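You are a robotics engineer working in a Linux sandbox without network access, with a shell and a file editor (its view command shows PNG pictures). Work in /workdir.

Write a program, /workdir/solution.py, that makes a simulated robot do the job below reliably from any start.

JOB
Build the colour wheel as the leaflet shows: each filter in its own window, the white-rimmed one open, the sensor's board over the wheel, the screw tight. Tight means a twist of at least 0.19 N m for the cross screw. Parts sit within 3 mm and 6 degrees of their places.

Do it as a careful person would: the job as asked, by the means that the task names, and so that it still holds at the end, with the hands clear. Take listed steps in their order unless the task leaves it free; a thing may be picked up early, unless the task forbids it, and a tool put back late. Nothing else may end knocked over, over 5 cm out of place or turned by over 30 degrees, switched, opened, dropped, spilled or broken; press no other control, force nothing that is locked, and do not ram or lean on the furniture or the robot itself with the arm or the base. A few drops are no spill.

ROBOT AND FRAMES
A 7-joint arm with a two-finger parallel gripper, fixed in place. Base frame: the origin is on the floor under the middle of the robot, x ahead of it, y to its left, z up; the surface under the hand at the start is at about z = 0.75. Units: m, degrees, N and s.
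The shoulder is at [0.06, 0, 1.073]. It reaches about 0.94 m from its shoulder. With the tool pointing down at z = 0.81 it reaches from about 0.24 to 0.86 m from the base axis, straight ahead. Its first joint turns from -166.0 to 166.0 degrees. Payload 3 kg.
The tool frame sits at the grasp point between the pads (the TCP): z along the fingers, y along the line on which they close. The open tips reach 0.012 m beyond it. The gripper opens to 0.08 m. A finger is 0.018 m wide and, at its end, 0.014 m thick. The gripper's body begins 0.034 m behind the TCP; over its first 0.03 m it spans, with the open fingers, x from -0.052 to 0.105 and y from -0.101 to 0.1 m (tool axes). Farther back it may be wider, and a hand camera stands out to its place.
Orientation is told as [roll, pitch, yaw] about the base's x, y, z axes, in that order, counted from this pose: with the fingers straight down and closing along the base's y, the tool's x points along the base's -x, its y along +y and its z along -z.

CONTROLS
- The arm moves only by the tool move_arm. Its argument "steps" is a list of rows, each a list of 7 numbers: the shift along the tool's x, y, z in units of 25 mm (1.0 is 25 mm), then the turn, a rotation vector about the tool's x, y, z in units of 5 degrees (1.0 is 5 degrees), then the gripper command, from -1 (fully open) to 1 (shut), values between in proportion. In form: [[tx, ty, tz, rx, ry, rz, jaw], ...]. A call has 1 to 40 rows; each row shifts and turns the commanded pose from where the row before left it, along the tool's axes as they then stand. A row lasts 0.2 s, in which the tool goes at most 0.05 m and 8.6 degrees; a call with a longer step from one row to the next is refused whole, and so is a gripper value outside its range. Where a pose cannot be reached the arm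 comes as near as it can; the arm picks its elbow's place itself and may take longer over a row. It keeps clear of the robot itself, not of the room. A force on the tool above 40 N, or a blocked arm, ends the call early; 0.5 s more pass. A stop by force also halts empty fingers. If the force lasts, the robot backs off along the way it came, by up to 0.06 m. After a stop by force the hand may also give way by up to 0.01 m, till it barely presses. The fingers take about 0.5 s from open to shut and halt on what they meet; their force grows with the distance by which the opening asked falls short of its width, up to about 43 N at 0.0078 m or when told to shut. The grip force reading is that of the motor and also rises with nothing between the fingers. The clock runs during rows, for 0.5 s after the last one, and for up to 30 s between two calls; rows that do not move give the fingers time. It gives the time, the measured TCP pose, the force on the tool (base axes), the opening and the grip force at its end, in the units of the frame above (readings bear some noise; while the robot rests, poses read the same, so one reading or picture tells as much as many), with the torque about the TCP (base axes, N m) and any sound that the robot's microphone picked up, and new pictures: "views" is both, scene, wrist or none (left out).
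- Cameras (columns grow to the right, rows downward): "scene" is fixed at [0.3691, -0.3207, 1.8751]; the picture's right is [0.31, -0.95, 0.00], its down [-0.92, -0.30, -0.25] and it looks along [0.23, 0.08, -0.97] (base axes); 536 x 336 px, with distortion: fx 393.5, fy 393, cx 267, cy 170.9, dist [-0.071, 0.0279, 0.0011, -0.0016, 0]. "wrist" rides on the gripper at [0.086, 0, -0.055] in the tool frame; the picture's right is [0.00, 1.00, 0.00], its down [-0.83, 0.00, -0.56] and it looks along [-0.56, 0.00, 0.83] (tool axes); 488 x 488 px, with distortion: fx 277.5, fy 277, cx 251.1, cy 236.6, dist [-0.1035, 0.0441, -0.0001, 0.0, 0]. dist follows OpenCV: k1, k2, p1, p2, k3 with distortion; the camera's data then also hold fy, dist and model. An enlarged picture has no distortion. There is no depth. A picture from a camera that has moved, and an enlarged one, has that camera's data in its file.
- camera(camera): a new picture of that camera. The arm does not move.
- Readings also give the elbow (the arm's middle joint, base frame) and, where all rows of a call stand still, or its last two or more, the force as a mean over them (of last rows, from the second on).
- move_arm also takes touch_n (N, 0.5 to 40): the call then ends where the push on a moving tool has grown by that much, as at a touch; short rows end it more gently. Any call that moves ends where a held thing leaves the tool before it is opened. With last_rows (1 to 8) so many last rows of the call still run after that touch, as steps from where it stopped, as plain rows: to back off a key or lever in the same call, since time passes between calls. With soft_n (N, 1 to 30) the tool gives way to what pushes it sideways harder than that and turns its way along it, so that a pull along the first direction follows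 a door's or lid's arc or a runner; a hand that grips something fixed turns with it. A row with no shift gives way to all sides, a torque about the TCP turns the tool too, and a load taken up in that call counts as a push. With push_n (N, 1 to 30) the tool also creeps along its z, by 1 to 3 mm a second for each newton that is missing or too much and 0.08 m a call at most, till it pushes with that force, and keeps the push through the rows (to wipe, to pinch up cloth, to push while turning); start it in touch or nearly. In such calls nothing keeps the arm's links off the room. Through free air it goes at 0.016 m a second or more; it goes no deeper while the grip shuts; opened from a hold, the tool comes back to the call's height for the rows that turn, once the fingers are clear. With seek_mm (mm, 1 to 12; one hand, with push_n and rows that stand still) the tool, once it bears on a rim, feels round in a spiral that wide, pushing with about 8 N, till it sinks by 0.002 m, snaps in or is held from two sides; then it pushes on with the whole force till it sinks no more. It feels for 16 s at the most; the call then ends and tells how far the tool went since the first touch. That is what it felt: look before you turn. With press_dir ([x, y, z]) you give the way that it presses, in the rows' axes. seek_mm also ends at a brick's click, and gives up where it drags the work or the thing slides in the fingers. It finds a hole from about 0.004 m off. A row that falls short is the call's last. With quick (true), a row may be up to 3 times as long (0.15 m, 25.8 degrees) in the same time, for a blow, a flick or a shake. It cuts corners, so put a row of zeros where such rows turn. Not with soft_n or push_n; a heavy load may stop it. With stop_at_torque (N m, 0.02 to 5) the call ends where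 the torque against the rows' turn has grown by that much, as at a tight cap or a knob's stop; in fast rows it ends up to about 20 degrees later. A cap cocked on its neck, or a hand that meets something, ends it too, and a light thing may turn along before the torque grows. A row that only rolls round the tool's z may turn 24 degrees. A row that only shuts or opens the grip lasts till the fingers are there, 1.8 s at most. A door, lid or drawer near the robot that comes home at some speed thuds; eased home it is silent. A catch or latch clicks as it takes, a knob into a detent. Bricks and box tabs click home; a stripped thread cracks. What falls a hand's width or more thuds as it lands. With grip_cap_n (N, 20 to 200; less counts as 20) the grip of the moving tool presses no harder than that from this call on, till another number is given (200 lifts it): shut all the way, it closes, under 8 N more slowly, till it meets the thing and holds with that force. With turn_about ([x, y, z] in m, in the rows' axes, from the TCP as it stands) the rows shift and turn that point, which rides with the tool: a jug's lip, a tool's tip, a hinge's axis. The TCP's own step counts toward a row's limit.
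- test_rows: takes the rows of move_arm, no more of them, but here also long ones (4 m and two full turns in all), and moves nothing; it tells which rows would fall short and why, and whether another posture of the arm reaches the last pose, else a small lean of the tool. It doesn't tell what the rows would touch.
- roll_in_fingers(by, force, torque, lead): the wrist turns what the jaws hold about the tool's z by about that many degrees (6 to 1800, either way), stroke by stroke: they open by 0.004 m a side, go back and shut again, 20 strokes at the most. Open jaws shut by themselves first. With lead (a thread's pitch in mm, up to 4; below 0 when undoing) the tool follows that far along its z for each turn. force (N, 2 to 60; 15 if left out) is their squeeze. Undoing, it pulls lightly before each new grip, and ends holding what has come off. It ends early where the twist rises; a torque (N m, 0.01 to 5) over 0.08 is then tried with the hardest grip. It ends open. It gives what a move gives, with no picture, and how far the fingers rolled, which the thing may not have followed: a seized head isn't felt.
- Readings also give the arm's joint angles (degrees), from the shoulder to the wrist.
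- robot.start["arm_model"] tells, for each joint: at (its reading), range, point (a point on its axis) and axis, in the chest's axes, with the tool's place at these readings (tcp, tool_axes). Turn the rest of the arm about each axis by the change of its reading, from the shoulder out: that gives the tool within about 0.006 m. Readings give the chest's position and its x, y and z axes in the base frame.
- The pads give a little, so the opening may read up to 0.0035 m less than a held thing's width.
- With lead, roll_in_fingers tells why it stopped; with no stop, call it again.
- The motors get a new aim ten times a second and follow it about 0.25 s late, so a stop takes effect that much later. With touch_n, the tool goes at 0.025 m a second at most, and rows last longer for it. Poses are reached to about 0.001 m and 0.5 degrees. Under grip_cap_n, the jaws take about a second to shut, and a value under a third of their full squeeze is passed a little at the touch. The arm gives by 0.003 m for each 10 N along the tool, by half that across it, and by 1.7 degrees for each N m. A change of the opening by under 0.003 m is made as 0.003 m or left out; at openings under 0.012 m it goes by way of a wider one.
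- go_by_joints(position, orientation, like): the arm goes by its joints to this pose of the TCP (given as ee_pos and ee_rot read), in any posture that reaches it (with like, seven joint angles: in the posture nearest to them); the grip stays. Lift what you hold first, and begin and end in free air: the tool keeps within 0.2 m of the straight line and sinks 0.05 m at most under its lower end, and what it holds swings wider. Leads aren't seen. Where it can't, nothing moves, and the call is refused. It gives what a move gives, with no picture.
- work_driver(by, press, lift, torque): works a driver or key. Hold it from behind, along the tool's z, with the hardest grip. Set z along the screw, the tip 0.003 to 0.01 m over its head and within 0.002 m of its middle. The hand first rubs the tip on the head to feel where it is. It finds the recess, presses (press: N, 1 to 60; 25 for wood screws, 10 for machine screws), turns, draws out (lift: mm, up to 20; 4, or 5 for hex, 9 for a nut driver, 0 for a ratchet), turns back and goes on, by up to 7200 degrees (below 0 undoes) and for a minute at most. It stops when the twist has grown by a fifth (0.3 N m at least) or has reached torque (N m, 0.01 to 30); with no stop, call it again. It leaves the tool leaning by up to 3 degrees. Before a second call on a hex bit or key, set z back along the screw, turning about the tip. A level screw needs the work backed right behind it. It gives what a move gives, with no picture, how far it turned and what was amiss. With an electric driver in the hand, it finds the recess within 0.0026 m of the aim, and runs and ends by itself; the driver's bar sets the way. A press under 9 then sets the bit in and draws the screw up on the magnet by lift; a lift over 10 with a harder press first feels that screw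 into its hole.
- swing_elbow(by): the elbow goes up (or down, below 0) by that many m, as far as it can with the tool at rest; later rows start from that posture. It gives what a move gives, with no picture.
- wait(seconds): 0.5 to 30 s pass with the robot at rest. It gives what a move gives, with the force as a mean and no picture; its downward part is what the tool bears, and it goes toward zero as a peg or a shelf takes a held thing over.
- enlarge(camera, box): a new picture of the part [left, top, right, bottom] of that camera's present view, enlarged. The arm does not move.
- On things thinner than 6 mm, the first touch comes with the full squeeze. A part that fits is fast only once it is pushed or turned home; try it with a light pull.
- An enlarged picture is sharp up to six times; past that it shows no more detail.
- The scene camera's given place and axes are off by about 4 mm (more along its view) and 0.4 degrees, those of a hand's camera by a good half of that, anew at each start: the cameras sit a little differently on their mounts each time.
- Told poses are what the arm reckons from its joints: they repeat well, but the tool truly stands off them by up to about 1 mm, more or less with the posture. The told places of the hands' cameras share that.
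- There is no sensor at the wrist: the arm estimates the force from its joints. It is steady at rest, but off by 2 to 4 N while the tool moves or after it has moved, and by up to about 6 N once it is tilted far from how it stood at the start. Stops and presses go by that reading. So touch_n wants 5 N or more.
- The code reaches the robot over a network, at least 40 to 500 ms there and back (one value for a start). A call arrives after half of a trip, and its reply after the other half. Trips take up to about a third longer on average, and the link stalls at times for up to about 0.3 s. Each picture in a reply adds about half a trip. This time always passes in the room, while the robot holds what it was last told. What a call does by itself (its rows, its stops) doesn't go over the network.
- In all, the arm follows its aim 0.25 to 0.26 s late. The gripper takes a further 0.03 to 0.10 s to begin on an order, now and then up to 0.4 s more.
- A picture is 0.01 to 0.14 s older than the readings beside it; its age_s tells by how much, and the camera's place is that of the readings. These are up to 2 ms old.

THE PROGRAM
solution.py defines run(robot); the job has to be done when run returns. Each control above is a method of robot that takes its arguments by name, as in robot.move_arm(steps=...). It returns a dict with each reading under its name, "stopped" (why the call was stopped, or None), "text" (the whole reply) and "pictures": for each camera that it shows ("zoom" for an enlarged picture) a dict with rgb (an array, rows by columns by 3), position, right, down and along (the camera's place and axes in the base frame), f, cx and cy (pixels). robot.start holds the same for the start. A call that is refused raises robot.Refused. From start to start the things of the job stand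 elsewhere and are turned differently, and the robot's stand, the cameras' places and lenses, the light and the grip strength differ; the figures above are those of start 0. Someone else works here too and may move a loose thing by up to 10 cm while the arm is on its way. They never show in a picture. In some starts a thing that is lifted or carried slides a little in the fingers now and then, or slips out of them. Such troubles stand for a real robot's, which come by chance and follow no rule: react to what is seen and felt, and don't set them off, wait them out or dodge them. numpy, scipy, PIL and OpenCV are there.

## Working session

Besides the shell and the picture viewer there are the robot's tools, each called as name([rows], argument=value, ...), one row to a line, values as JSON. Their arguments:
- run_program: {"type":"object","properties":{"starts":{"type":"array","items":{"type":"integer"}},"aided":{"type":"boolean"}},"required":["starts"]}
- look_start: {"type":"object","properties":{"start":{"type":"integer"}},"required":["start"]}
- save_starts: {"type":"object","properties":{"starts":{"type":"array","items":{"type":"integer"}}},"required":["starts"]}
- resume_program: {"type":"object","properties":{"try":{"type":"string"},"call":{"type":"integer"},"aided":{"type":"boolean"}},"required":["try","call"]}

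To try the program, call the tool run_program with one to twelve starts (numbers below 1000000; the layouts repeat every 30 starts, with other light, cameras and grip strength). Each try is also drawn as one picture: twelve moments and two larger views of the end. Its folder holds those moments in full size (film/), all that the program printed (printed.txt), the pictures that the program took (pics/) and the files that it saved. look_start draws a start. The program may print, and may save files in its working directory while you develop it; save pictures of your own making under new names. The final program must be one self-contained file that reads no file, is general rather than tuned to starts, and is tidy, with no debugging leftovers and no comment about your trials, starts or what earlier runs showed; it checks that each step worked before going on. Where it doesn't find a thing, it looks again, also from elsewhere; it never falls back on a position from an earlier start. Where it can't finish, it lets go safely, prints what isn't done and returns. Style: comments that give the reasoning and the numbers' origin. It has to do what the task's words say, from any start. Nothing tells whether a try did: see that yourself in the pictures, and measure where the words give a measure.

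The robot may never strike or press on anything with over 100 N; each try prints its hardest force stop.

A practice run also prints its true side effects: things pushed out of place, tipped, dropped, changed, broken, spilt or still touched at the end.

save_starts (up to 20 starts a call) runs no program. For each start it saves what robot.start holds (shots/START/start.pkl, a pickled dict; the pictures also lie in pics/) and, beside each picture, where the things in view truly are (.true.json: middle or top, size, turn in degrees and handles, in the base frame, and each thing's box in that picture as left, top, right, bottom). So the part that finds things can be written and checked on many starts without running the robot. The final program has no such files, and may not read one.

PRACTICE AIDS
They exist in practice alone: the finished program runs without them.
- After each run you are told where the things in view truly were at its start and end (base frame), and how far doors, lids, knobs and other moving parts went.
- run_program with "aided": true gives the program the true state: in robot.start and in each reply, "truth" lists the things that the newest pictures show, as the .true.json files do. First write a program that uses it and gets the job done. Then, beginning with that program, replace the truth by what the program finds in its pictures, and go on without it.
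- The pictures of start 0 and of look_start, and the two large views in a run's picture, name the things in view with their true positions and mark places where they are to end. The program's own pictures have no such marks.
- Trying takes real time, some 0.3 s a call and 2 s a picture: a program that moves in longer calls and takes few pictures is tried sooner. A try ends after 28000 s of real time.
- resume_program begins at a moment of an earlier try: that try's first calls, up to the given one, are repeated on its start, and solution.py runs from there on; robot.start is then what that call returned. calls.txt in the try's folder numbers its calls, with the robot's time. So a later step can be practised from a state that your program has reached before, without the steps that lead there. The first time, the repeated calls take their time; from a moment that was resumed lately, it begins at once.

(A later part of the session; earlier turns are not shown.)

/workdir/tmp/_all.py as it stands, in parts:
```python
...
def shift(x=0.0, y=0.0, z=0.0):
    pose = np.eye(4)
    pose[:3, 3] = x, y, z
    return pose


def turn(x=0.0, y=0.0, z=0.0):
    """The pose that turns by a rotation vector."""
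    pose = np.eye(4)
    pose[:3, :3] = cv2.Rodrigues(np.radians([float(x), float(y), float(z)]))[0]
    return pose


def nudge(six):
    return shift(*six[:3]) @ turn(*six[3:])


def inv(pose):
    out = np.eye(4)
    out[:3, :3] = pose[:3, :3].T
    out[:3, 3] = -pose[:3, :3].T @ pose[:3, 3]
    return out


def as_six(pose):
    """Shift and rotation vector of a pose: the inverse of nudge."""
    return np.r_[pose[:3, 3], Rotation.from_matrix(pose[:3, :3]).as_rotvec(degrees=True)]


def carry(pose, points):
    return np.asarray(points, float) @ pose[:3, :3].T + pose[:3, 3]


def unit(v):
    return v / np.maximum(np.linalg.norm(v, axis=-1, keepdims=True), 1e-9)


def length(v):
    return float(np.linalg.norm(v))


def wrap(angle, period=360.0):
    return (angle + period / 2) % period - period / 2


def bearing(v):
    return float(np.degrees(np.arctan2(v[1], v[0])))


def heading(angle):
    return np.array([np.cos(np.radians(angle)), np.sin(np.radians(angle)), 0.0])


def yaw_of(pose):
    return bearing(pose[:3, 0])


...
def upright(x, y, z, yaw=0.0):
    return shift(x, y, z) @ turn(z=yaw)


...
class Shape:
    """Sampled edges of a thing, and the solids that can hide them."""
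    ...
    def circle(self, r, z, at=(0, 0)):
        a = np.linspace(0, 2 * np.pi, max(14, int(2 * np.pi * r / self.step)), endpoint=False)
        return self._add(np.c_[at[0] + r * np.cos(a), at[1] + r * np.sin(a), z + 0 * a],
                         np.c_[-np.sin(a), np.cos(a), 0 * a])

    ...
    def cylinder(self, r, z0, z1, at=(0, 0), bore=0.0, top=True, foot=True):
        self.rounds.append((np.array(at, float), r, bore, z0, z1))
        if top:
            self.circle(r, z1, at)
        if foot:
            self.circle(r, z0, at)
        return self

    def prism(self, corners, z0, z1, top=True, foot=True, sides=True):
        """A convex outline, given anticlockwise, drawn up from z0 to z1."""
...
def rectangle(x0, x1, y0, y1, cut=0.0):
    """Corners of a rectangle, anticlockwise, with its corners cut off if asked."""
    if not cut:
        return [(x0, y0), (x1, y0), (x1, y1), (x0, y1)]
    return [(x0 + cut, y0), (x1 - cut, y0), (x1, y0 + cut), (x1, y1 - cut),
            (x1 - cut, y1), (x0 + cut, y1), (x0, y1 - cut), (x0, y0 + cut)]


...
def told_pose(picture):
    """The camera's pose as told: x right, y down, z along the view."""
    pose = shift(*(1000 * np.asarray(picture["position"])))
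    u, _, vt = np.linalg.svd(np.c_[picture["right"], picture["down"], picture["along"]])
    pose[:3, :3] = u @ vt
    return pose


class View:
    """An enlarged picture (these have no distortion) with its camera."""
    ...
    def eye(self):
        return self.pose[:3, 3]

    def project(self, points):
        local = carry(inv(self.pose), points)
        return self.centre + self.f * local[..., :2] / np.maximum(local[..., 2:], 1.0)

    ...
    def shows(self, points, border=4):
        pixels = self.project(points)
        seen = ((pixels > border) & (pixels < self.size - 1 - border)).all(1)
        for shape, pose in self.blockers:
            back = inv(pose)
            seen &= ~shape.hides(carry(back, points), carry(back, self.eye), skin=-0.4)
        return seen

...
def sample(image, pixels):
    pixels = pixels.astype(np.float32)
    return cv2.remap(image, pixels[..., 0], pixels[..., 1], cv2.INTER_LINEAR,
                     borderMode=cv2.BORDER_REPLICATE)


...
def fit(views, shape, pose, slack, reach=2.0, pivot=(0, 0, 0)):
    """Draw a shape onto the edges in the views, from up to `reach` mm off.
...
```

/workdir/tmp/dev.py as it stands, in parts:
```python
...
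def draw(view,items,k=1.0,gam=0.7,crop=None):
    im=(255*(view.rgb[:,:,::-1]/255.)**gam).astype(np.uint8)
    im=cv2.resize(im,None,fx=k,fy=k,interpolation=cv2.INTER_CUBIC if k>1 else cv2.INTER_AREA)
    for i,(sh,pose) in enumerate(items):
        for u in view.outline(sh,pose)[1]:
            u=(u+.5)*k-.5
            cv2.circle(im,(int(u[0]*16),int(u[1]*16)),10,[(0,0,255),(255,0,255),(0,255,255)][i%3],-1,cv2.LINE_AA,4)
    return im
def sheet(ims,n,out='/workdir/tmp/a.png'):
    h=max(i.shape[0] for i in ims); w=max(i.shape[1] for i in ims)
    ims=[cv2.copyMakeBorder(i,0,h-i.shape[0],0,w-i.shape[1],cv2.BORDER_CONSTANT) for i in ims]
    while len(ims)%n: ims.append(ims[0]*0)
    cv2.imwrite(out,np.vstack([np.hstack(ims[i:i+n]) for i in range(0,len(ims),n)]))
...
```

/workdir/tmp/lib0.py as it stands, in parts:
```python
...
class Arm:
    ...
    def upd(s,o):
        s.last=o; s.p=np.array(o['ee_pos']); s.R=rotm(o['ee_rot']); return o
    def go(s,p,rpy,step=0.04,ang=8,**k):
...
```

```bash
cd /workdir; R=$(ls -d runs/* | tail -1); cut -c1-420 $R/log.txt; cd tmp; python3 - <<E
from dev import *
ims=[]
for y in (0,90,180):
    p,R,c=pickle.load(open('../$R/h%d.pkl'%y,'rb')); v=View(c,np.eye(4)); T=shift(*p*1000); T[:3,:3]=R
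    im=draw(v,[],1.4,1.0)
    for a in range(-120,121,20):
        for z in range(-200,21,20):
            u=(v.project(carry(T,[a,0,z] if y==90 else [0,a,z]))+.5)*1.4; cv2.circle(im,tuple(u.astype(int)),3 if a%100==0 and z%100==0 else 1,(0,0,255),-1)
    ims.append(im)
sheet(ims,2)
E
```

```text
go [0.3  0.35 1.1 ] [0, 0, 0] -> [0.2999, 0.3506, 1.1] [0.0, -0.1, 0.0] [2.0, 0.4, 1.1] None [53.4, -22.8, 2.0, 138.1, 0.8, 64.6, 54.9] 0.8
0 [0.3002, 0.3498, 1.0999] [0.0, 0.0, 0.0] [1.7, 0.8, 1.0]
0 [0.3002, 0.3498, 1.0999] [0.0, 0.0, 0.0] [1.7, 0.7, 1.0]
0 [0.3002, 0.3498, 1.0999] [0.0, 0.0, 0.0] [1.6, 0.8, 1.1]
0.2 [0.3002, 0.3498, 1.0999] [0.0, 0.0, 0.0] [1.6, 0.7, 1.0]
0.2 [0.3002, 0.3498, 1.0999] [0.0, 0.0, 0.0] [1.7, 0.6, 1.0]
0.2 [0.299, 0.3498, 1.0998] [0.0, 0.0, 0.0] [1.2, 0.2, 0.7]
0.2 [0.2991, 0.3498, 1.0998] [0.0, 0.0, 0.0] [1.2, 0.3, 0.8]
0.2 [0.2991, 0.3498, 1.0998] [0.0, 0.0, 0.0] [1.3, 0.2, 0.8]
0 [0.2991, 0.3498, 1.0998] [0.0, 0.0, 0.0] [1.2, 0.3, 0.8]
-0.2 [0.2991, 0.3498, 1.0998] [0.0, 0.0, 0.0] [1.2, 0.2, 0.9]
-0.2 [0.2991, 0.3498, 1.0998] [0.0, 0.0, 0.0] [1.3, 0.1, 0.7]
-0.2 [0.2991, 0.3498, 1.0998] [0.0, 0.0, 0.0] [1.4, 0.2, 0.8]
-0.2 [0.3003, 0.3497, 1.0998] [0.0, 0.0, 0.0] [0.6, 1.1, 0.8]
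-0.2 [0.3003, 0.3497, 1.0998] [0.0, 0.0, 0.0] [0.7, 1.0, 0.8]
1 [0.2991, 0.3499, 1.0998] [0.0, 0.0, 0.0] [0.9, 0.6, 0.3]
1 [0.2981, 0.3498, 1.0997] [0.0, 0.0, 0.0] [0.8, 0.1, 0.7]
-1 [0.2993, 0.3496, 1.0998] [0.0, 0.0, 0.0] [0.9, -0.4, 0.3]
-1 [0.3004, 0.3499, 1.0999] [0.0, 0.0, 0.0] [0.3, -1.3, -0.1]
5 [0.295, 0.3496, 1.0998] [0.0, 0.0, 0.0] [0.8, -1.0, 0.9]
-5 [0.3001, 0.3498, 1.0999] [0.0, 0.0, 0.0] [0.9, 0.6, 0.5]
0 [0.3, 0.3498, 1.0999] [0.0, 0.0, 0.0] [0.9, 0.5, 0.3]
r 0.2 [0.3, 0.3498, 1.0999] [0.0, 0.0, 0.0] [0.9, 0.5, 0.4]
r 0.2 [0.3001, 0.3499, 1.0999] [0.0, 0.5, 0.0] [0.4, 0.6, 0.0]
r 0.2 [0.3001, 0.3498, 1.0999] [0.0, 0.5, 0.0] [0.4, 0.6, 0.1]
r -0.2 [0.3001, 0.3498, 1.0999] [0.0, 0.5, 0.0] [0.5, 0.5, 0.1]
r -0.2 [0.3001, 0.3498, 1.0999] [0.0, 0.5, 0.0] [0.4, 0.6, -0.1]
r -0.2 [0.3, 0.3498, 1.0999] [0.0, 0.0, 0.0] [-0.4, 0.7, 0.1]
go [0.15 0.45 1.1 ] [ 0. 35.  0.] -> [0.1495, 0.4503, 1.0997] [0.0, 34.9, 0.3] [0.9, -0.1, 2.9] None [61.4, -8.8, 4.5, 125.5, 32.5, 81.0, 55.1] 29.6
go [0.15 0.45 1.1 ] [3.50000000e+01 1.27222187e-14 9.00000000e+01] -> [0.1497, 0.4504, 1.1001] [34.8, -0.1, 90.2] [1.2, -0.5, 3.5] None [64.2, -8.8, 1.8, 125.6, 32.2, 80.8, -34.6] 34.4
go [0.15 0.45 1.1 ] [  0. -35. 180.] -> [0.1496, 0.4502, 1.1] [0.0, -35.1, 179.9] [-1.6, 1.2, 2.3] None [71.8, -8.8, -5.6, 125.7, 31.5, 80.3, -123.7] 39.3
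go [0.15 0.45 1.1 ] [0, 0, 90] -> [0.1499, 0.45, 1.0999] [-0.2, -0.1, 89.7] [0.5, -0.5, 2.2] None [58.5, -17.6, 18.7, 132.3, 6.0, 64.4, -15.9] 44.1
go [0.45 0.   1.1 ] [0, 0, 0] -> [0.4512, -0.0002, 1.101] [-0.2, 0.4, 0.1] [-2.1, 0.7, 1.0] None [16.2, -29.7, -14.4, 142.7, -7.9, 66.9, 6.7] 47.5
go [ 0.5357 -0.5669  0.765 ] [  0.   0. -50.] -> [0.5347, -0.5658, 0.7644] [0.1, -0.1, -50.2] [-1.4, -0.9, 1.7] None [-30.7, 62.3, -27.1, 73.4, 31.1, 51.4, -14.5] 51.7
0 {'stopped': None, 'text': 'would fall short: row 13, 14, 15, 16, 17, 18, 19, 20, 21, 22, 23, 24, 25, 26, 27, 28, 29, 30, 31, 32, 33, 34 (row 13: the arm is stretched; short by 0.004 m and 0.0 degrees; no clear posture reaches the last pose from here)', 'would fall short': 'row 13, 14, 15, 16, 17, 18, 19, 20, 21, 22, 23, 24, 25, 26, 27, 28, 29, 30, 31, 32, 33, 34 (row 13: the arm is stretched; short by 0.004 m and 0
go [ 0.6449 -0.6971  0.765 ] [  0.   0. -50.] -> [0.5739, -0.6128, 0.7644] [-0.1, 0.0, -49.9] [-1.5, -1.4, 2.7] None [-43.5, 85.4, -24.8, 25.6, 26.1, 71.4, -4.6] 53.9
r= 0.7997606204358902 time: 53.9
ee_pos: [0.5739, -0.6128, 0.7644]
ee_rot: [-0.1, 0.0, -49.9]
contact_force: [-1.5, -1.4, 2.7]
ft_torque: [0.18, -0.08, -0.03]
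finger_gap: 0.0801
gripper_force: 0.1
joint angles: [-43.5, 85.4, -24.8, 25.6, 26.1, 71.4, -4.6]
elbow: [0.2689, -0.246, 1.0239]
out of reach, approached as far as the arm can: row 7 (row 7: the arm is stretched; short by 0.006 m and 0.0 degrees)
joints allow a turn about the tool's z of: [120.0, -210.0]
chest position: [0.0, -0.0002, 1.0732]
chest axes: [[1.0, 0.0, 0.0], [0.0, 1.0, 0.0001], [0.0, -0.0001, 1.0]]
go [ 0.5357 -0.5669  0.765 ] [ -0. -15. -50.] -> [0.5356, -0.5674, 0.7658] [0.0, -15.1, -50.3] [-2.0, 0.0, 0.1] None [-27.4, 57.8, -25.8, 86.8, 41.6, 28.8, -24.0] 56.2
15 {'stopped': None, 'text': 'would fall short: row 22, 23, 24, 25, 26, 27, 28, 29, 30, 31, 32, 33, 34 (row 22: the arm is stretched; short by 0.004 m and 0.0 degrees; no clear posture reaches the last pose from here)', 'would fall short': 'row 22, 23, 24, 25, 26, 27, 28, 29, 30, 31, 32, 33, 34 (row 22: the arm is stretched; short by 0.004 m and 0.0 degrees; no clear posture reaches the last pose from here)', 'pictur
go [ 0.6449 -0.6971  0.765 ] [ -0. -15. -50.] -> [0.6055, -0.6454, 0.7652] [-0.2, -14.9, -49.6] [-0.2, 0.8, -0.9] None [-43.6, 85.1, -19.7, 29.8, 22.7, 52.0, -5.2] 60.1
r= 0.8450511286306883 
go [ 0.5357 -0.5669  0.765 ] [  0. -30. -50.] -> [0.5359, -0.5672, 0.7654] [0.1, -30.0, -50.4] [-2.0, 1.4, 0.5] None [-42.3, 53.9, -4.5, 95.6, 32.9, 0.8, -26.4] 62.4
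30 {'stopped': None, 'text': 'would fall short: row 29, 30, 31, 32, 33, 34 (row 29: the arm is stretched; short by 0.007 m and 0.0 degrees; no clear posture reaches the last pose from here)', 'would fall short': 'row 29, 30, 31, 32, 33, 34 (row 29: the arm is stretched; short by 0.007 m and 0.0 degrees; no clear posture reaches the last pose from here)', 'pictures': {}}
go [ 0.6449 -0.6971  0.765 ] [  0. -30. -50.] -> [0.6241, -0.6726, 0.7652] [0.0, -30.1, -49.8] [-2.0, 1.8, 0.8] None [-47.8, 87.1, -6.4, 31.0, 8.9, 32.1, -2.9] 66.1
r= 0.877838008974321 
go [ 0.5357 -0.5669  0.765 ] [  0. -40. -50.] -> [0.5365, -0.5659, 0.7652] [0.2, -40.0, -50.1] [-2.6, 1.6, -0.6] None [-51.7, 55.7, 4.5, 99.9, 11.8, -15.9, -13.0] 68.0
40 {'stopped': None, 'text': 'would fall short: row 31, 32, 33, 34 (row 31: the arm is stretched; short by 0.005 m and 0.0 degrees; no clear posture reaches the last pose from here)', 'would fall short': 'row 31, 32, 33, 34 (row 31: the arm is stretched; short by 0.005 m and 0.0 degrees; no clear posture reaches the last pose from here)', 'pictures': {}}
go [ 0.6449 -0.6971  0.765 ] [  0. -40. -50.] -> [0.6307, -0.6821, 0.7652] [0.1, -39.8, -50.1] [-0.2, 0.2, 1.5] None [-49.0, 90.7, -3.2, 29.0, 5.2, 20.5, -2.0] 72.1
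r= 0.889358701537237 
go [ 0.51   -0.5362  0.8   ] [0, 0, 40] -> [0.5103, -0.5354, 0.799] [-0.2, -0.1, 39.8] [0.3, 0.2, 0.7] None [-66.1, 49.2, 19.3, 89.0, -20.5, 45.1, -78.3] 75.4
go [ 0.5357 -0.5669  0.765 ] [  0.   0. 130.] -> [0.5352, -0.5669, 0.7657] [0.3, -0.2, 130.1] [-1.1, -1.2, 0.7] None [-72.6, 64.6, 32.8, 71.9, -37.6, 54.2, -162.9] 78.4
0 {'stopped': None, 'text': 'would fall short: row 13, 14, 15, 16, 17, 18, 19, 20, 21, 22, 23, 24, 25, 26, 27, 28, 29, 30, 31, 32, 33, 34 (row 13: the arm is stretched; short by 0.005 m and 0.0 degrees; no clear posture reaches the last pose from here)', 'would fall short': 'row 13, 14, 15, 16, 17, 18, 19, 20, 21, 22, 23, 24, 25, 26, 27, 28, 29, 30, 31, 32, 33, 34 (row 13: the arm is stretched; short by 0.005 m and 0
go [ 0.6449 -0.6971  0.765 ] [  0.   0. 130.] -> [0.5746, -0.6122, 0.7654] [0.1, 0.0, 129.8] [-0.7, 0.4, 0.9] None [-57.8, 86.1, 30.8, 25.5, -32.5, 72.2, -174.2] 80.6
r= 0.7997512113151188 time: 80.6
ee_pos: [0.5746, -0.6122, 0.7654]
ee_rot: [0.1, 0.0, 129.8]
contact_force: [-0.7, 0.4, 0.9]
ft_torque: [-0.21, -0.16, -0.11]
finger_gap: 0.0801
gripper_force: 0.1
joint angles: [-57.8, 86.1, 30.8, 25.5, -32.5, 72.2, -174.2]
elbow: [0.2661, -0.2481, 1.024]
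out of reach, approached as far as the arm can: row 7 (row 7: the arm is stretched; short by 0.006 m and 0.0 degrees)
joints allow a turn about the tool's z of: [300.0, -30.0]
chest position: [0.0, -0.0002, 1.0732]
chest axes: [[1.0, 0.0001, 0.0], [-0.0001, 1.0, 0.0], [0.0, 0.0, 1.0]]
go [ 0.5357 -0.5669  0.765 ] [  0.  15. 130.] -> [0.5362, -0.5668, 0.7659] [0.1, 15.2, 130.1] [-1.3, -1.8, -0.2] None [-76.7, 59.8, 31.2, 86.3, -49.3, 31.2, -152.0] 82.2
15 {'stopped': None, 'text': 'would fall short: row 22, 23, 24, 25, 26, 27, 28, 29, 30, 31, 32, 33, 34 (row 22: the arm is stretched; short by 0.004 m and 0.0 degrees; no clear posture reaches the last pose from here)', 'would fall short': 'row 22, 23, 24, 25, 26, 27, 28, 29, 30, 31, 32, 33, 34 (row 22: the arm is stretched; short by 0.004 m and 0.0 degrees; no clear posture reaches the last pose from here)', 'pictur
go [ 0.6449 -0.6971  0.765 ] [  0.  15. 130.] -> [0.6029, -0.6474, 0.7642] [-0.1, 15.0, 130.0] [-1.3, 1.3, 0.5] None [-59.9, 87.5, 33.9, 28.8, -38.7, 53.9, -172.2] 85.4
r= 0.8449066043060617 
go [ 0.5357 -0.5669  0.765 ] [  0.  30. 130.] -> [0.5357, -0.567, 0.7648] [0.0, 30.2, 130.3] [-1.5, 0.9, 0.2] None [-76.4, 59.0, 25.3, 90.0, -74.3, 12.7, -128.0] 87.0
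30 {'stopped': None, 'text': 'would fall short: row 29, 30, 31, 32, 33, 34 (row 29: the arm is stretched; short by 0.007 m and 0.0 degrees; no clear posture reaches the last pose from here)', 'would fall short': 'row 29, 30, 31, 32, 33, 34 (row 29: the arm is stretched; short by 0.007 m and 0.0 degrees; no clear posture reaches the last pose from here)', 'pictures': {}}
go [ 0.6449 -0.6971  0.765 ] [  0.  30. 130.] -> [0.6233, -0.6709, 0.7642] [0.0, 29.7, 129.8] [-0.9, 0.7, 0.7] None [-59.9, 93.9, 40.1, 24.1, -49.1, 38.7, -170.0] 90.7
r= 0.8760215180005568 
go [ 0.5357 -0.5669  0.765 ] [ -0.  40. 130.] -> [0.5359, -0.5666, 0.7651] [0.3, 40.1, 130.0] [-0.2, 1.6, 0.5] None [-69.9, 58.7, 16.1, 84.2, -109.0, 3.8, -88.4] 92.8
40 {'stopped': None, 'text': 'would fall short: row 31, 32, 33, 34 (row 31: the arm is stretched; short by 0.005 m and 0.0 degrees; no clear posture reaches the last pose from here)', 'would fall short': 'row 31, 32, 33, 34 (row 31: the arm is stretched; short by 0.005 m and 0.0 degrees; no clear posture reaches the last pose from here)', 'pictures': {}}
go [ 0.6449 -0.6971  0.765 ] [ -0.  40. 130.] -> [0.6306, -0.6792, 0.7638] [-0.4, 39.6, 129.9] [-2.2, 0.6, 0.5] None [-61.6, 95.9, 41.3, 26.2, -55.9, 25.9, -165.9] 96.8
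r= 0.8870721503913873 
```

View /workdir/tmp/a.png

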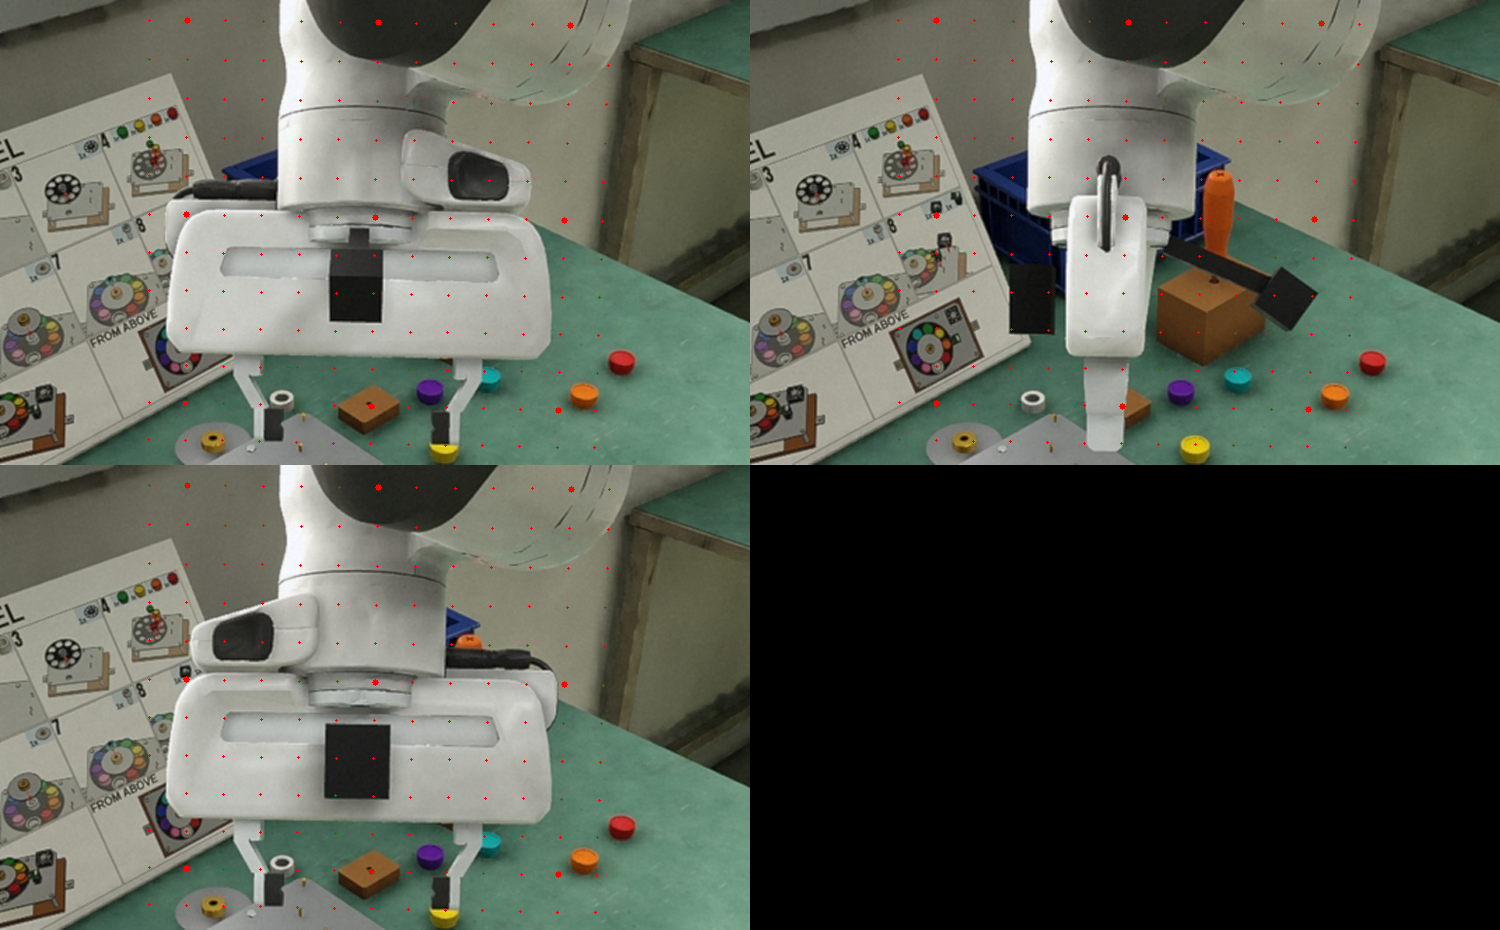

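```bash
cd /workdir; cat tmp/lib0.py > solution.py; cat >> solution.py <<'E'
import builtins
F=open('log.txt','w')
def print(*a): builtins.print(*a,file=F,flush=True)
def run(robot):
    a=Arm(robot); L=[]
    a.go([0.55,-0.25,1.08],[0,0,0])
    a.go([0.63,-0.24,0.9],[0,0,0])
    S=[(0,0,0)]*2+[(.2,0,0)]*6+[(-.2,0,0)]*6+[(0,.3,0)]*4+[(0,-.3,0)]*4+[(0,0,.3)]*3+[(0,0,3),(0,0,-3),(.2,0,3),(0,0,-3),(.2,0,3),(0,0,-3),(0,.2,3),(0,0,-20),(0,0,20),(0,0,0),(0,0,0)]
    for d in S:
        o=a.upd(robot.move_arm(steps=[[d[0]/25,d[1]/25,d[2]/25,0,0,0,-1],[0,0,0,0,0,0,-1]]))
        z=robot.enlarge(camera='wrist',box=[130,60,370,300])
        L.append((d,o,z['pictures']['zoom']))
    pickle.dump(L,open('log.pkl','wb'))
E
```

```text
(no output)
```

run_program(starts=[0])

```text
start 0: the program ran to its end; ended at 45 s after 74 calls; force stops 0; side effects: none; picture: runs/008_start0/film.png
truly, at the start (base frame, m): shaft spacer middle [0.739, -0.058, 0.756], turned -115.0 degrees; wheel disc middle [0.522, 0.006, 0.757], turned -112.0 degrees; red filter middle [0.382, -0.499, 0.758], turned 90.0 degrees; orange filter middle [0.507, -0.37, 0.758], turned 102.0 degrees; yellow filter middle [0.489, -0.427, 0.758], turned 168.0 degrees; green filter middle [0.61, -0.618, 0.758], turned 48.0 degrees; teal filter middle [0.41, -0.389, 0.758], turned 165.0 degrees; blue filter middle [0.768, -0.432, 0.758], turned -92.0 degrees; purple filter middle [0.774, -0.164, 0.758], turned 78.0 degrees; pink filter middle [0.718, -0.536, 0.758], turned 72.0 degrees; retaining disc middle [0.682, 0.2, 0.756], turned 83.0 degrees; home sensor middle [0.819, -0.027, 0.764], turned -92.0 degrees; cooling fan middle [0.778, 0.093, 0.757], turned 92.0 degrees; cross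 screw middle [0.478, -0.207, 0.759], turned 81.0 degrees
truly, at the end (base frame, m): shaft spacer middle [0.739, -0.058, 0.756], turned -115.0 degrees; wheel disc middle [0.522, 0.006, 0.757], turned -112.0 degrees; red filter middle [0.382, -0.499, 0.758], turned 90.0 degrees; orange filter middle [0.507, -0.37, 0.758], turned 102.0 degrees; yellow filter middle [0.489, -0.427, 0.758], turned 168.0 degrees; green filter middle [0.61, -0.618, 0.758], turned 48.0 degrees; teal filter middle [0.41, -0.389, 0.758], turned 165.0 degrees; blue filter middle [0.768, -0.432, 0.758], turned -92.0 degrees; purple filter middle [0.774, -0.164, 0.758], turned 78.0 degrees; pink filter middle [0.718, -0.536, 0.758], turned 72.0 degrees; retaining disc middle [0.682, 0.2, 0.756], turned 83.0 degrees; home sensor middle [0.819, -0.027, 0.764], turned -92.0 degrees; cooling fan middle [0.778, 0.093, 0.757], turned 92.0 degrees; screw holder middle [0.695, -0.41, 0.758], turned -90.0 degrees; leaflet middle [0.952, -0.159, 0.883], turned -91.0 degrees; cross screwdriver middle [0.809, -0.54, 0.851], turned -114.0 degrees
```

```bash
cd /workdir; cat > src/30_things.py <<'E'
# ----------------------------------------------------------------------------
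# The things of the job. Their sizes were measured with the hand camera. Each
# has its origin under its middle, on the face that it stands on.
# ----------------------------------------------------------------------------

TABLE = 750.0

# The stand's frame: origin on the table under the shaft, x to the right and y
# to the back as in the leaflet's view from above.
PLATE_TOP, FLAT_TOP, SHAFT_TOP, PIN_TOP = 45.0, 71.0, 82.0, 53.0
PLATE = rectangle(-80, 130, -78, 78, 8)
PINS = [(85, -14), (85, -2), (87, 34), (119, 66)]
WINDOW_CIRCLE = 50.0
# Anticlockwise from the white-rimmed window, as the leaflet has them.
COLOURS = ["red", "orange", "yellow", "green", "teal", "blue", "purple", "pink"]


def window(k):
    """Middle of the wheel's k-th window; the white-rimmed one, 0, faces the shaft's flat."""
    return WINDOW_CIRCLE * heading(-90 + 40 * k)[:2]


def stand_shape():
    shape = Shape(2.5).prism(PLATE, PLATE_TOP - 3, PLATE_TOP, sides=False)
    shape.step = 1.2
    shape.circle(12, PLATE_TOP, window(0))
    for at in [(120, -67), (-70, -67), (-70, 67), (55, 67)]:
        shape.cylinder(4.2, PLATE_TOP, PLATE_TOP + 1.8, at, foot=False)
    for at in PINS:
        shape.cylinder(1.52, PLATE_TOP, PIN_TOP - 0.7, at)
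    shape.cylinder(6.9, PLATE_TOP, FLAT_TOP, top=False, foot=False)
    shape.cylinder(4.15, FLAT_TOP, SHAFT_TOP - 0.4, foot=False).circle(2.7, SHAFT_TOP)
    return shape


STAND = stand_shape()


E
R=$(ls -d runs/* | tail -1); cd tmp; python3 - <<E
from dev import *
L=pickle.load(open('../$R/log.pkl','rb')); C=nudge([-0.84,1.59,-3.12,-0.23,0.06,0.13])
B=upright(625.6,-201.4,750,-90); aim=np.zeros(3); o0=None
for d,o,c in L:
    v=View(c,C); p,s=fit([v],STAND,B,[5,5,5,0,0,0] if o0 else [5,5,5,1,1,1],3,(0,0,45))
    if o0 is None: o0=o; B=p; e0=v.eye; M=inv(v.pose)@shift(*np.array(o['ee_pos'])*1000)
    aim+=np.array(d)*[-1,1,-1]
    t=(v.pose@M)[:3,3]-np.array(o0['ee_pos'])*1000
    print(aim,'ee',(np.array(o['ee_pos'])-o0['ee_pos'])*1000,'cam',t,'true',t-(p-B)[:3,3],o['ee_rot'],round(s,2))
E
```

```text
[0. 0. 0.] ee [0. 0. 0.] cam [0. 0. 0.] true [0. 0. 0.] [0.0, 0.0, 0.0] 0.87
[0. 0. 0.] ee [0. 0. 0.] cam [ 0.01 -0.01  0.11] true [0.06 0.03 0.04] [0.0, 0.0, 0.0] 0.87
[-0.2  0.   0. ] ee [0. 0. 0.] cam [ 0.   -0.    0.11] true [0.05 0.03 0.02] [0.0, 0.0, 0.0] 0.88
[-0.4  0.   0. ] ee [0. 0. 0.] cam [0.   0.   0.11] true [0.05 0.03 0.03] [0.0, 0.0, 0.0] 0.87
[-0.6  0.   0. ] ee [0. 0. 0.] cam [0.   0.   0.11] true [0.06 0.04 0.02] [0.0, 0.0, 0.0] 0.88
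[-0.8  0.   0. ] ee [-1.  -0.2  0.2] cam [-0.88 -0.27  0.13] true [-1.01 -0.29 -0.01] [0.0, 0.0, 0.0] 0.89
[-1.  0.  0.] ee [-0.9 -0.3  0.2] cam [-0.88 -0.26  0.13] true [-0.92 -0.26 -0.  ] [0.0, 0.0, 0.0] 0.89
[-1.2  0.   0. ] ee [-0.9 -0.2  0.2] cam [-0.88 -0.26  0.13] true [-0.92 -0.27  0.  ] [0.0, 0.0, 0.0] 0.9
[-1.  0.  0.] ee [-0.9 -0.2  0.2] cam [-0.88 -0.26  0.13] true [-0.93 -0.26 -0.01] [0.0, 0.0, 0.0] 0.9
[-0.8  0.   0. ] ee [-0.9 -0.2  0.2] cam [-0.78 -0.26  0.13] true [-0.91 -0.26  0.  ] [0.0, 0.0, 0.0] 0.9
[-0.6  0.   0. ] ee [-0.9 -0.2  0.2] cam [-0.78 -0.26  0.13] true [-0.91 -0.26  0.01] [0.0, 0.0, 0.0] 0.89
[-0.4  0.   0. ] ee [0.1 0.  0. ] cam [-0.09  0.2   0.31] true [ 0.04 -0.   -0.01] [0.0, 0.0, 0.0] 0.86
[-0.2  0.   0. ] ee [0.1 0.  0. ] cam [-0.09  0.2   0.31] true [ 0.04 -0.    0.  ] [0.0, 0.0, 0.0] 0.86
[-0.  0.  0.] ee [0.1 0.  0. ] cam [-0.09  0.1   0.31] true [ 0.04 -0.01  0.01] [0.0, 0.0, 0.0] 0.86
[-0.   0.3  0. ] ee [0.1 0.  0. ] cam [-0.09  0.1   0.31] true [ 0.03 -0.01  0.  ] [0.0, 0.0, 0.0] 0.86
[-0.   0.6  0. ] ee [0.1 0.  0. ] cam [-0.09  0.1   0.31] true [ 0.03 -0.01  0.  ] [0.0, 0.0, 0.0] 0.86
[-0.   0.9  0. ] ee [-0.3  1.   0.1] cam [-0.28  1.09  0.13] true [-0.28  0.95  0.02] [0.0, 0.0, 0.0] 0.88
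[-0.   1.2  0. ] ee [-0.3  1.   0.1] cam [-0.28  1.1   0.13] true [-0.28  0.94 -0.01] [0.0, 0.0, 0.0] 0.89
[-0.   0.9  0. ] ee [-0.3  1.   0.1] cam [-0.28  1.1   0.13] true [-0.27  0.95 -0.01] [0.0, 0.0, 0.0] 0.88
[-0.   0.6  0. ] ee [-0.3  1.   0.1] cam [-0.28  1.1   0.13] true [-0.27  0.93  0.  ] [0.0, 0.0, 0.0] 0.89
[-0.   0.3  0. ] ee [0.  0.5 0.2] cam [0.02 0.7  0.23] true [-0.02  0.48  0.09] [0.0, 0.0, 0.0] 0.87
[-0. -0.  0.] ee [0.  0.5 0.3] cam [0.02 0.69 0.23] true [0.02 0.53 0.17] [0.0, 0.0, 0.0] 0.87
[-0.  -0.  -0.3] ee [0.  0.5 0.2] cam [0.02 0.7  0.23] true [0.01 0.52 0.15] [0.0, 0.0, 0.0] 0.87
[-0.  -0.  -0.6] ee [0.  0.5 0.3] cam [0.02 0.7  0.23] true [0.02 0.53 0.16] [0.0, 0.0, 0.0] 0.86
[-0.  -0.  -0.9] ee [-0.1  0.5 -0.8] cam [ 0.02  0.64 -0.77] true [-0.03  0.5  -0.84] [0.0, 0.0, 0.0] 0.87
[-0.  -0.  -3.9] ee [-0.2  0.7 -3.7] cam [ 0.21  0.52 -3.48] true [-0.    0.48 -3.82] [0.0, 0.0, 0.0] 0.9
[-0.  -0.  -0.9] ee [ 0.   0.5 -0.7] cam [ 0.12  0.41 -0.77] true [-0.01  0.44 -0.76] [0.0, 0.0, 0.0] 0.86
[-0.2 -0.  -3.9] ee [-0.1  0.4 -3.8] cam [ 0.11  0.52 -3.78] true [-0.03  0.45 -3.85] [0.0, 0.0, 0.0] 0.89
[-0.2 -0.  -0.9] ee [ 0.1  0.3 -0.2] cam [ 0.24  0.38 -0.04] true [-0.07  0.33 -0.37] [0.0, 0.0, 0.0] 0.87
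[-0.4 -0.  -3.9] ee [-0.3  0.2 -3.4] cam [-0.4   0.18 -3.5 ] true [-0.03  0.3  -3.66] [0.0, 0.0, 0.0] 0.9
[-0.4 -0.  -0.9] ee [-0.2  0.3 -0.6] cam [-0.08  0.25 -0.67] true [-0.17  0.18 -0.83] [0.0, 0.0, 0.0] 0.88
[-0.4  0.2 -3.9] ee [-0.1  0.2 -3.7] cam [-0.09  0.32 -3.58] true [-0.15  0.26 -3.85] [0.0, 0.0, 0.0] 0.9
[-0.4  0.2 16.1] ee [-0.2  0.3 16.1] cam [-0.18  0.21 16.14] true [-0.32  0.25 15.93] [0.0, 0.0, 0.0] 0.85
[-0.4  0.2 -3.9] ee [-0.4  0.3 -3.6] cam [-0.2   0.33 -3.69] true [-0.29  0.25 -3.87] [0.0, 0.0, 0.0] 0.86
[-0.4  0.2 -3.9] ee [-0.4  0.2 -3.5] cam [-0.28  0.22 -3.57] true [-0.28  0.14 -3.84] [0.0, 0.0, 0.0] 0.88
[-0.4  0.2 -3.9] ee [-0.4  0.2 -3.5] cam [-0.28  0.22 -3.57] true [-0.29  0.16 -3.86] [0.0, 0.0, 0.0] 0.88
```

```bash
cd /workdir; cat > src/50_hand.py <<'E'
# ----------------------------------------------------------------------------
# The arm and its camera.
# ----------------------------------------------------------------------------

FINGERS_DOWN = np.diag([-1.0, 1.0, -1.0, 1.0])
TIP = 12.0              # the fingertips reach this far beyond the TCP
PAD = 9.0               # half of a finger's width
FULL_GAP = 80.0
# The hand camera in the tool's frame as the robot tells it; calibration corrects it.
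TOLD_MOUNT = shift(85.6, 0, -53.75) @ turn(y=-34.22) @ turn(z=90)


class Trouble(Exception):
    """A step has not worked; the message says what was seen or felt."""


def tool_pose(point, yaw, lean=0.0):
    """The camera faces along `yaw`; a lean swings the fingers on in that direction."""
    return shift(*point) @ turn(z=yaw) @ turn(y=-lean) @ FINGERS_DOWN


def swing_of(pose):
    """The shortest turn (a rotation vector) from straight down to the tool's z."""
    axis = np.cross(-UP, pose[:3, 2])
    return unit(axis) * np.degrees(np.arctan2(length(axis), -pose[2, 2]))


class Hand:
    """Moves the tool through poses and takes pictures with its camera."""

    def __init__(self, robot):
        self.robot = robot
        model = robot.start["arm_model"]
        joints = 1000 * np.array(model["point"])
        self.shoulder = joints[0] + 1000 * np.array(robot.start["chest position"])
        self.upper_arm = length(joints[3] - joints[1])
        self.forearm = length(joints[5] - joints[3])
        to_tcp = 1000 * np.array(model["tcp"]) - joints[5]
        self.wrist_back = float(to_tcp @ model["axis"][6])
        self.wrist_aside = float(np.sqrt(to_tcp @ to_tcp - self.wrist_back ** 2))
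        # The last joint turns against the yaw; this yaw is the middle of its range.
        self.easy_twist = -float(np.mean(model["range"][6]))
        self.lens = robot.start["pictures"]["wrist"]
        self.correction = np.eye(4)
        # The told places of tool and camera disagree by about 1 mm, the same all
        # over the table. The camera's are taken, as things are found with them.
        self.offset = np.zeros(3)
        self.opening = FULL_GAP
        self.read(robot.start)
        self.offset = (told_pose(self.lens) - self.pose @ TOLD_MOUNT)[:3, 3]
        self.read(robot.start)
        self.restart_aim()

    def read(self, reply):
        self.reply = reply
        self.pose = shift(*(1000 * np.array(reply["ee_pos"]) + self.offset))
        self.pose[:3, :3] = Rotation.from_euler("xyz", reply["ee_rot"], degrees=True).as_matrix()
        self.pose = self.pose @ FINGERS_DOWN
        self.gap = 1000 * reply["finger_gap"]
        self.force = np.array(reply.get("mean force", reply["contact_force"]))
        return reply

    def restart_aim(self):
        """After a stop, rows go on from about where the tool stands."""
        self.aim = self.pose.copy()

    def wrist(self, pose):
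        """Where the wrist joint is when the arm stretches out to a tool pose."""
        back = pose[:3, 3] - self.wrist_back * pose[:3, 2]
        inward = self.shoulder - back
        return back + self.wrist_aside * unit(inward - (inward @ pose[:3, 2]) * pose[:3, 2])

    def spare_reach(self, pose):
        return self.upper_arm + self.forearm - length(self.wrist(pose) - self.shoulder)

    def twist(self, pose):
        """About how far the last joint is from the middle of its range at a pose."""
        yaw = yaw_of(turn(*-swing_of(pose)) @ pose @ FINGERS_DOWN)
        return wrap(yaw - bearing(pose[:3, 3] - self.shoulder) - self.easy_twist)

    def posed(self, point, twist, swing):
        yaw = twist + self.easy_twist + bearing(point - self.shoulder)
        return shift(*point) @ turn(*swing) @ turn(z=yaw) @ FINGERS_DOWN

    def between(self, start, end, spacing=30.0):
        """Poses along the straight line, turning the way that the last joint allows."""
        a, b = (np.r_[p[:3, 3], self.twist(p), swing_of(p)] for p in (start, end))
        n = int(max(length(b[:3] - a[:3]) / spacing, length(b[3:] - a[3:]) / 16)) + 1
        return [self.posed(v[:3], v[3], v[4:]) for v in np.linspace(a, b, n + 1)]

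    def move(self, poses, pace=45.0, rest=0, **options):
        """Go through the poses, `pace` mm a row at most, then stand for `rest` rows.

        Tells whether the tool went all the way.
        """
        jaw = float(1 - 2 * self.opening / FULL_GAP)
        aims = [self.aim]
        for pose in poses:
            start, way = aims[-1], as_six(inv(aims[-1]) @ pose)
            n = int(max(length(way[:3]) / pace, length(way[3:]) / 8.4)) + 1
            aims += [start @ nudge(way * (i + 1) / n) for i in range(n)]
        aims += [aims[-1]] * rest
        for first in range(0, len(aims) - 1, 40):
            part = aims[first:first + 41]
            steps = [[*map(float, as_six(inv(a) @ b) / [25, 25, 25, 5, 5, 5]), jaw]
                     for a, b in zip(part, part[1:])]
            reply = self.read(self.robot.move_arm(steps=steps, **options))
            self.aim = nudge(as_six(part[-1]))      # keeps rounding errors from piling up
            if reply["stopped"] or "out of reach" in reply["text"]:
                self.restart_aim()
                return False
        if "push_n" in options or "soft_n" in options:
            self.restart_aim()
        return True

    def set_jaw(self, opening, rest=2):
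        self.opening = float(np.clip(opening, 0, FULL_GAP))
        self.move([], rest=rest)

    @property
    def mount(self):
        return TOLD_MOUNT @ self.correction

    def look(self, point=None, radius=None):
        """A picture of the ball of that radius round the point, or of all in view."""
        side = self.lens["rgb"].shape[0]
        middle, half = np.full(2, side / 2), side / 2
        if point is not None:
            x, y, z = carry(inv(self.pose @ self.mount), point)
            z = max(z, 20.0)
            r2 = min((x * x + y * y) / z ** 2, 2.0)
            bend = 1 + self.lens["dist"][0] * r2 + self.lens["dist"][1] * r2 ** 2
            # Enlarging more than six times shows no more detail.
            half = np.clip(self.lens["f"] * radius / z * np.sqrt(1 + r2), side / 12, side / 2)
            middle = [self.lens["cx"], self.lens["cy"]] + self.lens["f"] * bend * np.r_[x, y] / z
            middle = np.clip(middle, half, side - half)
        box = [float(v) for v in (*(middle - half), *(middle + half))]
        return View(self.robot.enlarge(camera="wrist", box=box)["pictures"]["zoom"],
                    self.correction)


E
cat > src/60_survey.py <<'E'
# ----------------------------------------------------------------------------
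# Finding things on the table.
# ----------------------------------------------------------------------------

def hsv(rgb):
    """Hue in degrees, saturation and value from 0 to 1."""
    rgb = np.asarray(rgb, np.float32) / 255
    out = cv2.cvtColor(rgb.reshape(1, -1, 3), cv2.COLOR_RGB2HSV).reshape(rgb.shape)
    return out[..., 0], out[..., 1], out[..., 2]


def table_bearings(picture, shoulder):
    """Between which directions from the shoulder the green table lies within reach."""
    angles, radii = np.meshgrid(np.arange(-140, 141, 2.0), np.arange(400, 881, 20.0))
    points = np.stack([shoulder[0] + radii * np.cos(np.radians(angles)),
                       shoulder[1] + radii * np.sin(np.radians(angles)), TABLE + 0 * radii], -1)
    view = View(picture, np.eye(4))     # the lens's slight distortion does not matter here
    hue, saturation, _ = hsv(sample(cv2.blur(view.rgb, (3, 3)), view.project(points)))
    green = (np.abs(hue - 155) < 35) & (saturation > 0.2)
    green &= view.shows(points.reshape(-1, 3)).reshape(green.shape)
    if green.sum() < 100:
        return -110.0, 110.0
    return tuple(np.percentile(angles[green], [6, 94]))


E
cat > build.py <<'E'
import sys,glob
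s=''.join(open(f).read() for f in sorted(glob.glob('/workdir/src/[0-9]*.py'))).rstrip()+'\n'
for f in sys.argv[1:]: s+='\n\n'+open(f).read()
open('/workdir/solution.py','w').write(s); compile(s,'solution.py','exec')
E
cat > tmp/x_survey.py <<'E'
import pickle
def run(robot):
    h=Hand(robot); L=[]; T={}
    def note(o):
        for t in o.get('truth',[]): T[t['name']]=t
    note(robot.start)
    en=robot.enlarge
    class R:
        def __getattr__(s,n): return getattr(robot,n)
        def enlarge(s,**k):
            o=en(**k); note(o); L.append((o['pictures']['zoom'],h.pose.copy(),h.gap)); return o
    h.robot=R()
    lo,hi=table_bearings(robot.start['pictures']['scene'],h.shoulder)
    bs=np.linspace(lo,hi,int((hi-lo)/32)+2)
    b=bearing(h.pose[:3,3]-h.shoulder)
    if abs(b-hi)<abs(b-lo): bs=bs[::-1]
    h.move([shift(0,0,max(0,1075-h.pose[2,3]))@h.pose])
    for r,seq in((570,bs),(715,bs[::-1])):
        for b in seq:
            p=h.shoulder+r*heading(b); p[2]=1075
            ok=h.move(h.between(h.aim,tool_pose(p,b,-15),45)[1:],rest=1)
            if not ok: print(h.reply['text'])
            h.look()
    h.look(h.pose[:3,3],65)
    o=robot.camera(camera='scene'); note(o)
    pickle.dump((L,T,o['pictures']['scene']),open('survey.pkl','wb'))
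E
python3 build.py tmp/x_survey.py
```

```text
(no output)
```

run_program(starts=[0,1,7], aided=true)

```text
start 0: the program ran to its end; ended at 25 s after 23 calls; force stops 0; side effects: none; picture: runs/009_start0/film.png
truly, at the start (base frame, m): shaft spacer middle [0.739, -0.058, 0.756], turned -115.0 degrees; wheel disc middle [0.522, 0.006, 0.757], turned -112.0 degrees; red filter middle [0.382, -0.499, 0.758], turned 90.0 degrees; orange filter middle [0.507, -0.37, 0.758], turned 102.0 degrees; yellow filter middle [0.489, -0.427, 0.758], turned 168.0 degrees; green filter middle [0.61, -0.618, 0.758], turned 48.0 degrees; teal filter middle [0.41, -0.389, 0.758], turned 165.0 degrees; blue filter middle [0.768, -0.432, 0.758], turned -92.0 degrees; purple filter middle [0.774, -0.164, 0.758], turned 78.0 degrees; pink filter middle [0.718, -0.536, 0.758], turned 72.0 degrees; retaining disc middle [0.682, 0.2, 0.756], turned 83.0 degrees; home sensor middle [0.819, -0.027, 0.764], turned -92.0 degrees; cooling fan middle [0.778, 0.093, 0.757], turned 92.0 degrees; cross screw middle [0.478, -0.207, 0.759], turned 81.0 degrees
truly, at the end (base frame, m): shaft spacer middle [0.739, -0.058, 0.756], turned -115.0 degrees; wheel disc middle [0.522, 0.006, 0.757], turned -112.0 degrees; red filter middle [0.382, -0.499, 0.758], turned 90.0 degrees; orange filter middle [0.507, -0.37, 0.758], turned 102.0 degrees; yellow filter middle [0.489, -0.427, 0.758], turned 168.0 degrees; green filter middle [0.61, -0.618, 0.758], turned 48.0 degrees; teal filter middle [0.41, -0.389, 0.758], turned 165.0 degrees; blue filter middle [0.768, -0.432, 0.758], turned -92.0 degrees; purple filter middle [0.774, -0.164, 0.758], turned 78.0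 degrees; pink filter middle [0.718, -0.536, 0.758], turned 72.0 degrees; retaining disc middle [0.682, 0.2, 0.756], turned 83.0 degrees; home sensor middle [0.819, -0.027, 0.764], turned -92.0 degrees; cooling fan middle [0.778, 0.093, 0.757], turned 92.0 degrees

start 1: the program ran to its end; ended at 27 s after 23 calls; force stops 0; side effects: none; picture: runs/009_start1/film.png
truly, at the start (base frame, m): shaft spacer middle [0.524, -0.128, 0.756], turned 48.0 degrees; wheel disc middle [0.44, -0.321, 0.757], turned -135.0 degrees; red filter middle [0.017, -0.526, 0.758], turned -106.0 degrees; orange filter middle [0.253, -0.391, 0.758], turned 154.0 degrees; yellow filter middle [0.2, -0.61, 0.758], turned -49.0 degrees; green filter middle [0.0, -0.737, 0.758], turned 172.0 degrees; teal filter middle [0.182, -0.544, 0.758], turned -72.0 degrees; blue filter middle [0.072, -0.705, 0.758], turned 102.0 degrees; purple filter middle [0.123, -0.647, 0.758], turned 154.0 degrees; pink filter middle [0.527, -0.582, 0.758], turned 161.0 degrees; retaining disc middle [0.576, -0.401, 0.756], turned -165.0 degrees; home sensor middle [0.664, -0.47, 0.764], turned 46.0 degrees; cooling fan middle [0.711, -0.341, 0.757], turned -39.0 degrees
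truly, at the end (base frame, m): shaft spacer middle [0.524, -0.128, 0.756], turned 48.0 degrees; wheel disc middle [0.44, -0.321, 0.757], turned -135.0 degrees; red filter middle [0.017, -0.526, 0.758], turned -106.0 degrees; orange filter middle [0.253, -0.391, 0.758], turned 154.0 degrees; yellow filter middle [0.2, -0.61, 0.758], turned -49.0 degrees; green filter middle [0.0, -0.737, 0.758], turned 172.0 degrees; teal filter middle [0.182, -0.544, 0.758], turned -72.0 degrees; blue filter middle [0.072, -0.705, 0.758], turned 102.0 degrees; purple filter middle [0.123, -0.647, 0.758], turned 154.0 degrees; pink filter middle [0.527, -0.582, 0.758], turned 161.0 degrees; retaining disc middle [0.576, -0.401, 0.756], turned -165.0 degrees; home sensor middle [0.664, -0.47, 0.764], turned 46.0 degrees; cooling fan middle [0.711, -0.341, 0.757], turned -39.0 degrees

start 7: the program ran to its end; ended at 23 s after 19 calls; force stops 0; side effects: none; picture: runs/009_start7/film.png
truly, at the start (base frame, m): shaft spacer middle [0.723, 0.15, 0.756], turned -54.0 degrees; wheel disc middle [0.61, 0.059, 0.757], turned 93.0 degrees; red filter middle [0.737, -0.199, 0.758], turned 78.0 degrees; orange filter middle [0.45, -0.271, 0.758], turned -153.0 degrees; yellow filter middle [0.379, -0.289, 0.758], turned -26.0 degrees; green filter middle [0.564, -0.338, 0.758], turned 171.0 degrees; teal filter middle [0.399, -0.355, 0.758], turned -33.0 degrees; blue filter middle [0.522, -0.527, 0.758], turned -17.0 degrees; purple filter middle [0.455, -0.501, 0.758], turned -59.0 degrees; pink filter middle [0.641, -0.418, 0.758], turned 67.0 degrees; retaining disc middle [0.432, 0.139, 0.756], turned 91.0 degrees; home sensor middle [0.631, 0.248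, 0.764], turned -130.0 degrees; cooling fan middle [0.692, 0.279, 0.757], turned 61.0 degrees
truly, at the end (base frame, m): shaft spacer middle [0.723, 0.15, 0.756], turned -54.0 degrees; wheel disc middle [0.61, 0.059, 0.757], turned 93.0 degrees; red filter middle [0.737, -0.199, 0.758], turned 78.0 degrees; orange filter middle [0.45, -0.271, 0.758], turned -153.0 degrees; yellow filter middle [0.379, -0.289, 0.758], turned -26.0 degrees; green filter middle [0.564, -0.338, 0.758], turned 171.0 degrees; teal filter middle [0.399, -0.355, 0.758], turned -33.0 degrees; blue filter middle [0.522, -0.527, 0.758], turned -17.0 degrees; purple filter middle [0.455, -0.501, 0.758], turned -59.0 degrees; pink filter middle [0.641, -0.418, 0.758], turned 67.0 degrees; retaining disc middle [0.432, 0.139, 0.756], turned 91.0 degrees; home sensor middle [0.631, 0.248, 0.764], turned -130.0 degrees; cooling fan middle [0.692, 0.279, 0.757], turned 61.0 degrees
```

```bash
cd /workdir; R=$(ls -d runs/* | tail -1); cd tmp; python3 - <<E
from dev import *
L,T,sc=pickle.load(open('../$R/survey.pkl','rb')); print(len(L),L[0][0]['f'],list(T))
sheet([draw(View(c,np.eye(4)),[],.6,1) for c,_,_ in L],5)
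E
```

```text
9 261.3 ['shaft spacer', 'wheel disc', 'red filter', 'orange filter', 'yellow filter', 'green filter', 'teal filter', 'blue filter', 'purple filter', 'pink filter', 'retaining disc', 'home sensor', 'cooling fan', 'leaflet', 'cross screw', 'cross screwdriver', 'screw holder']
```

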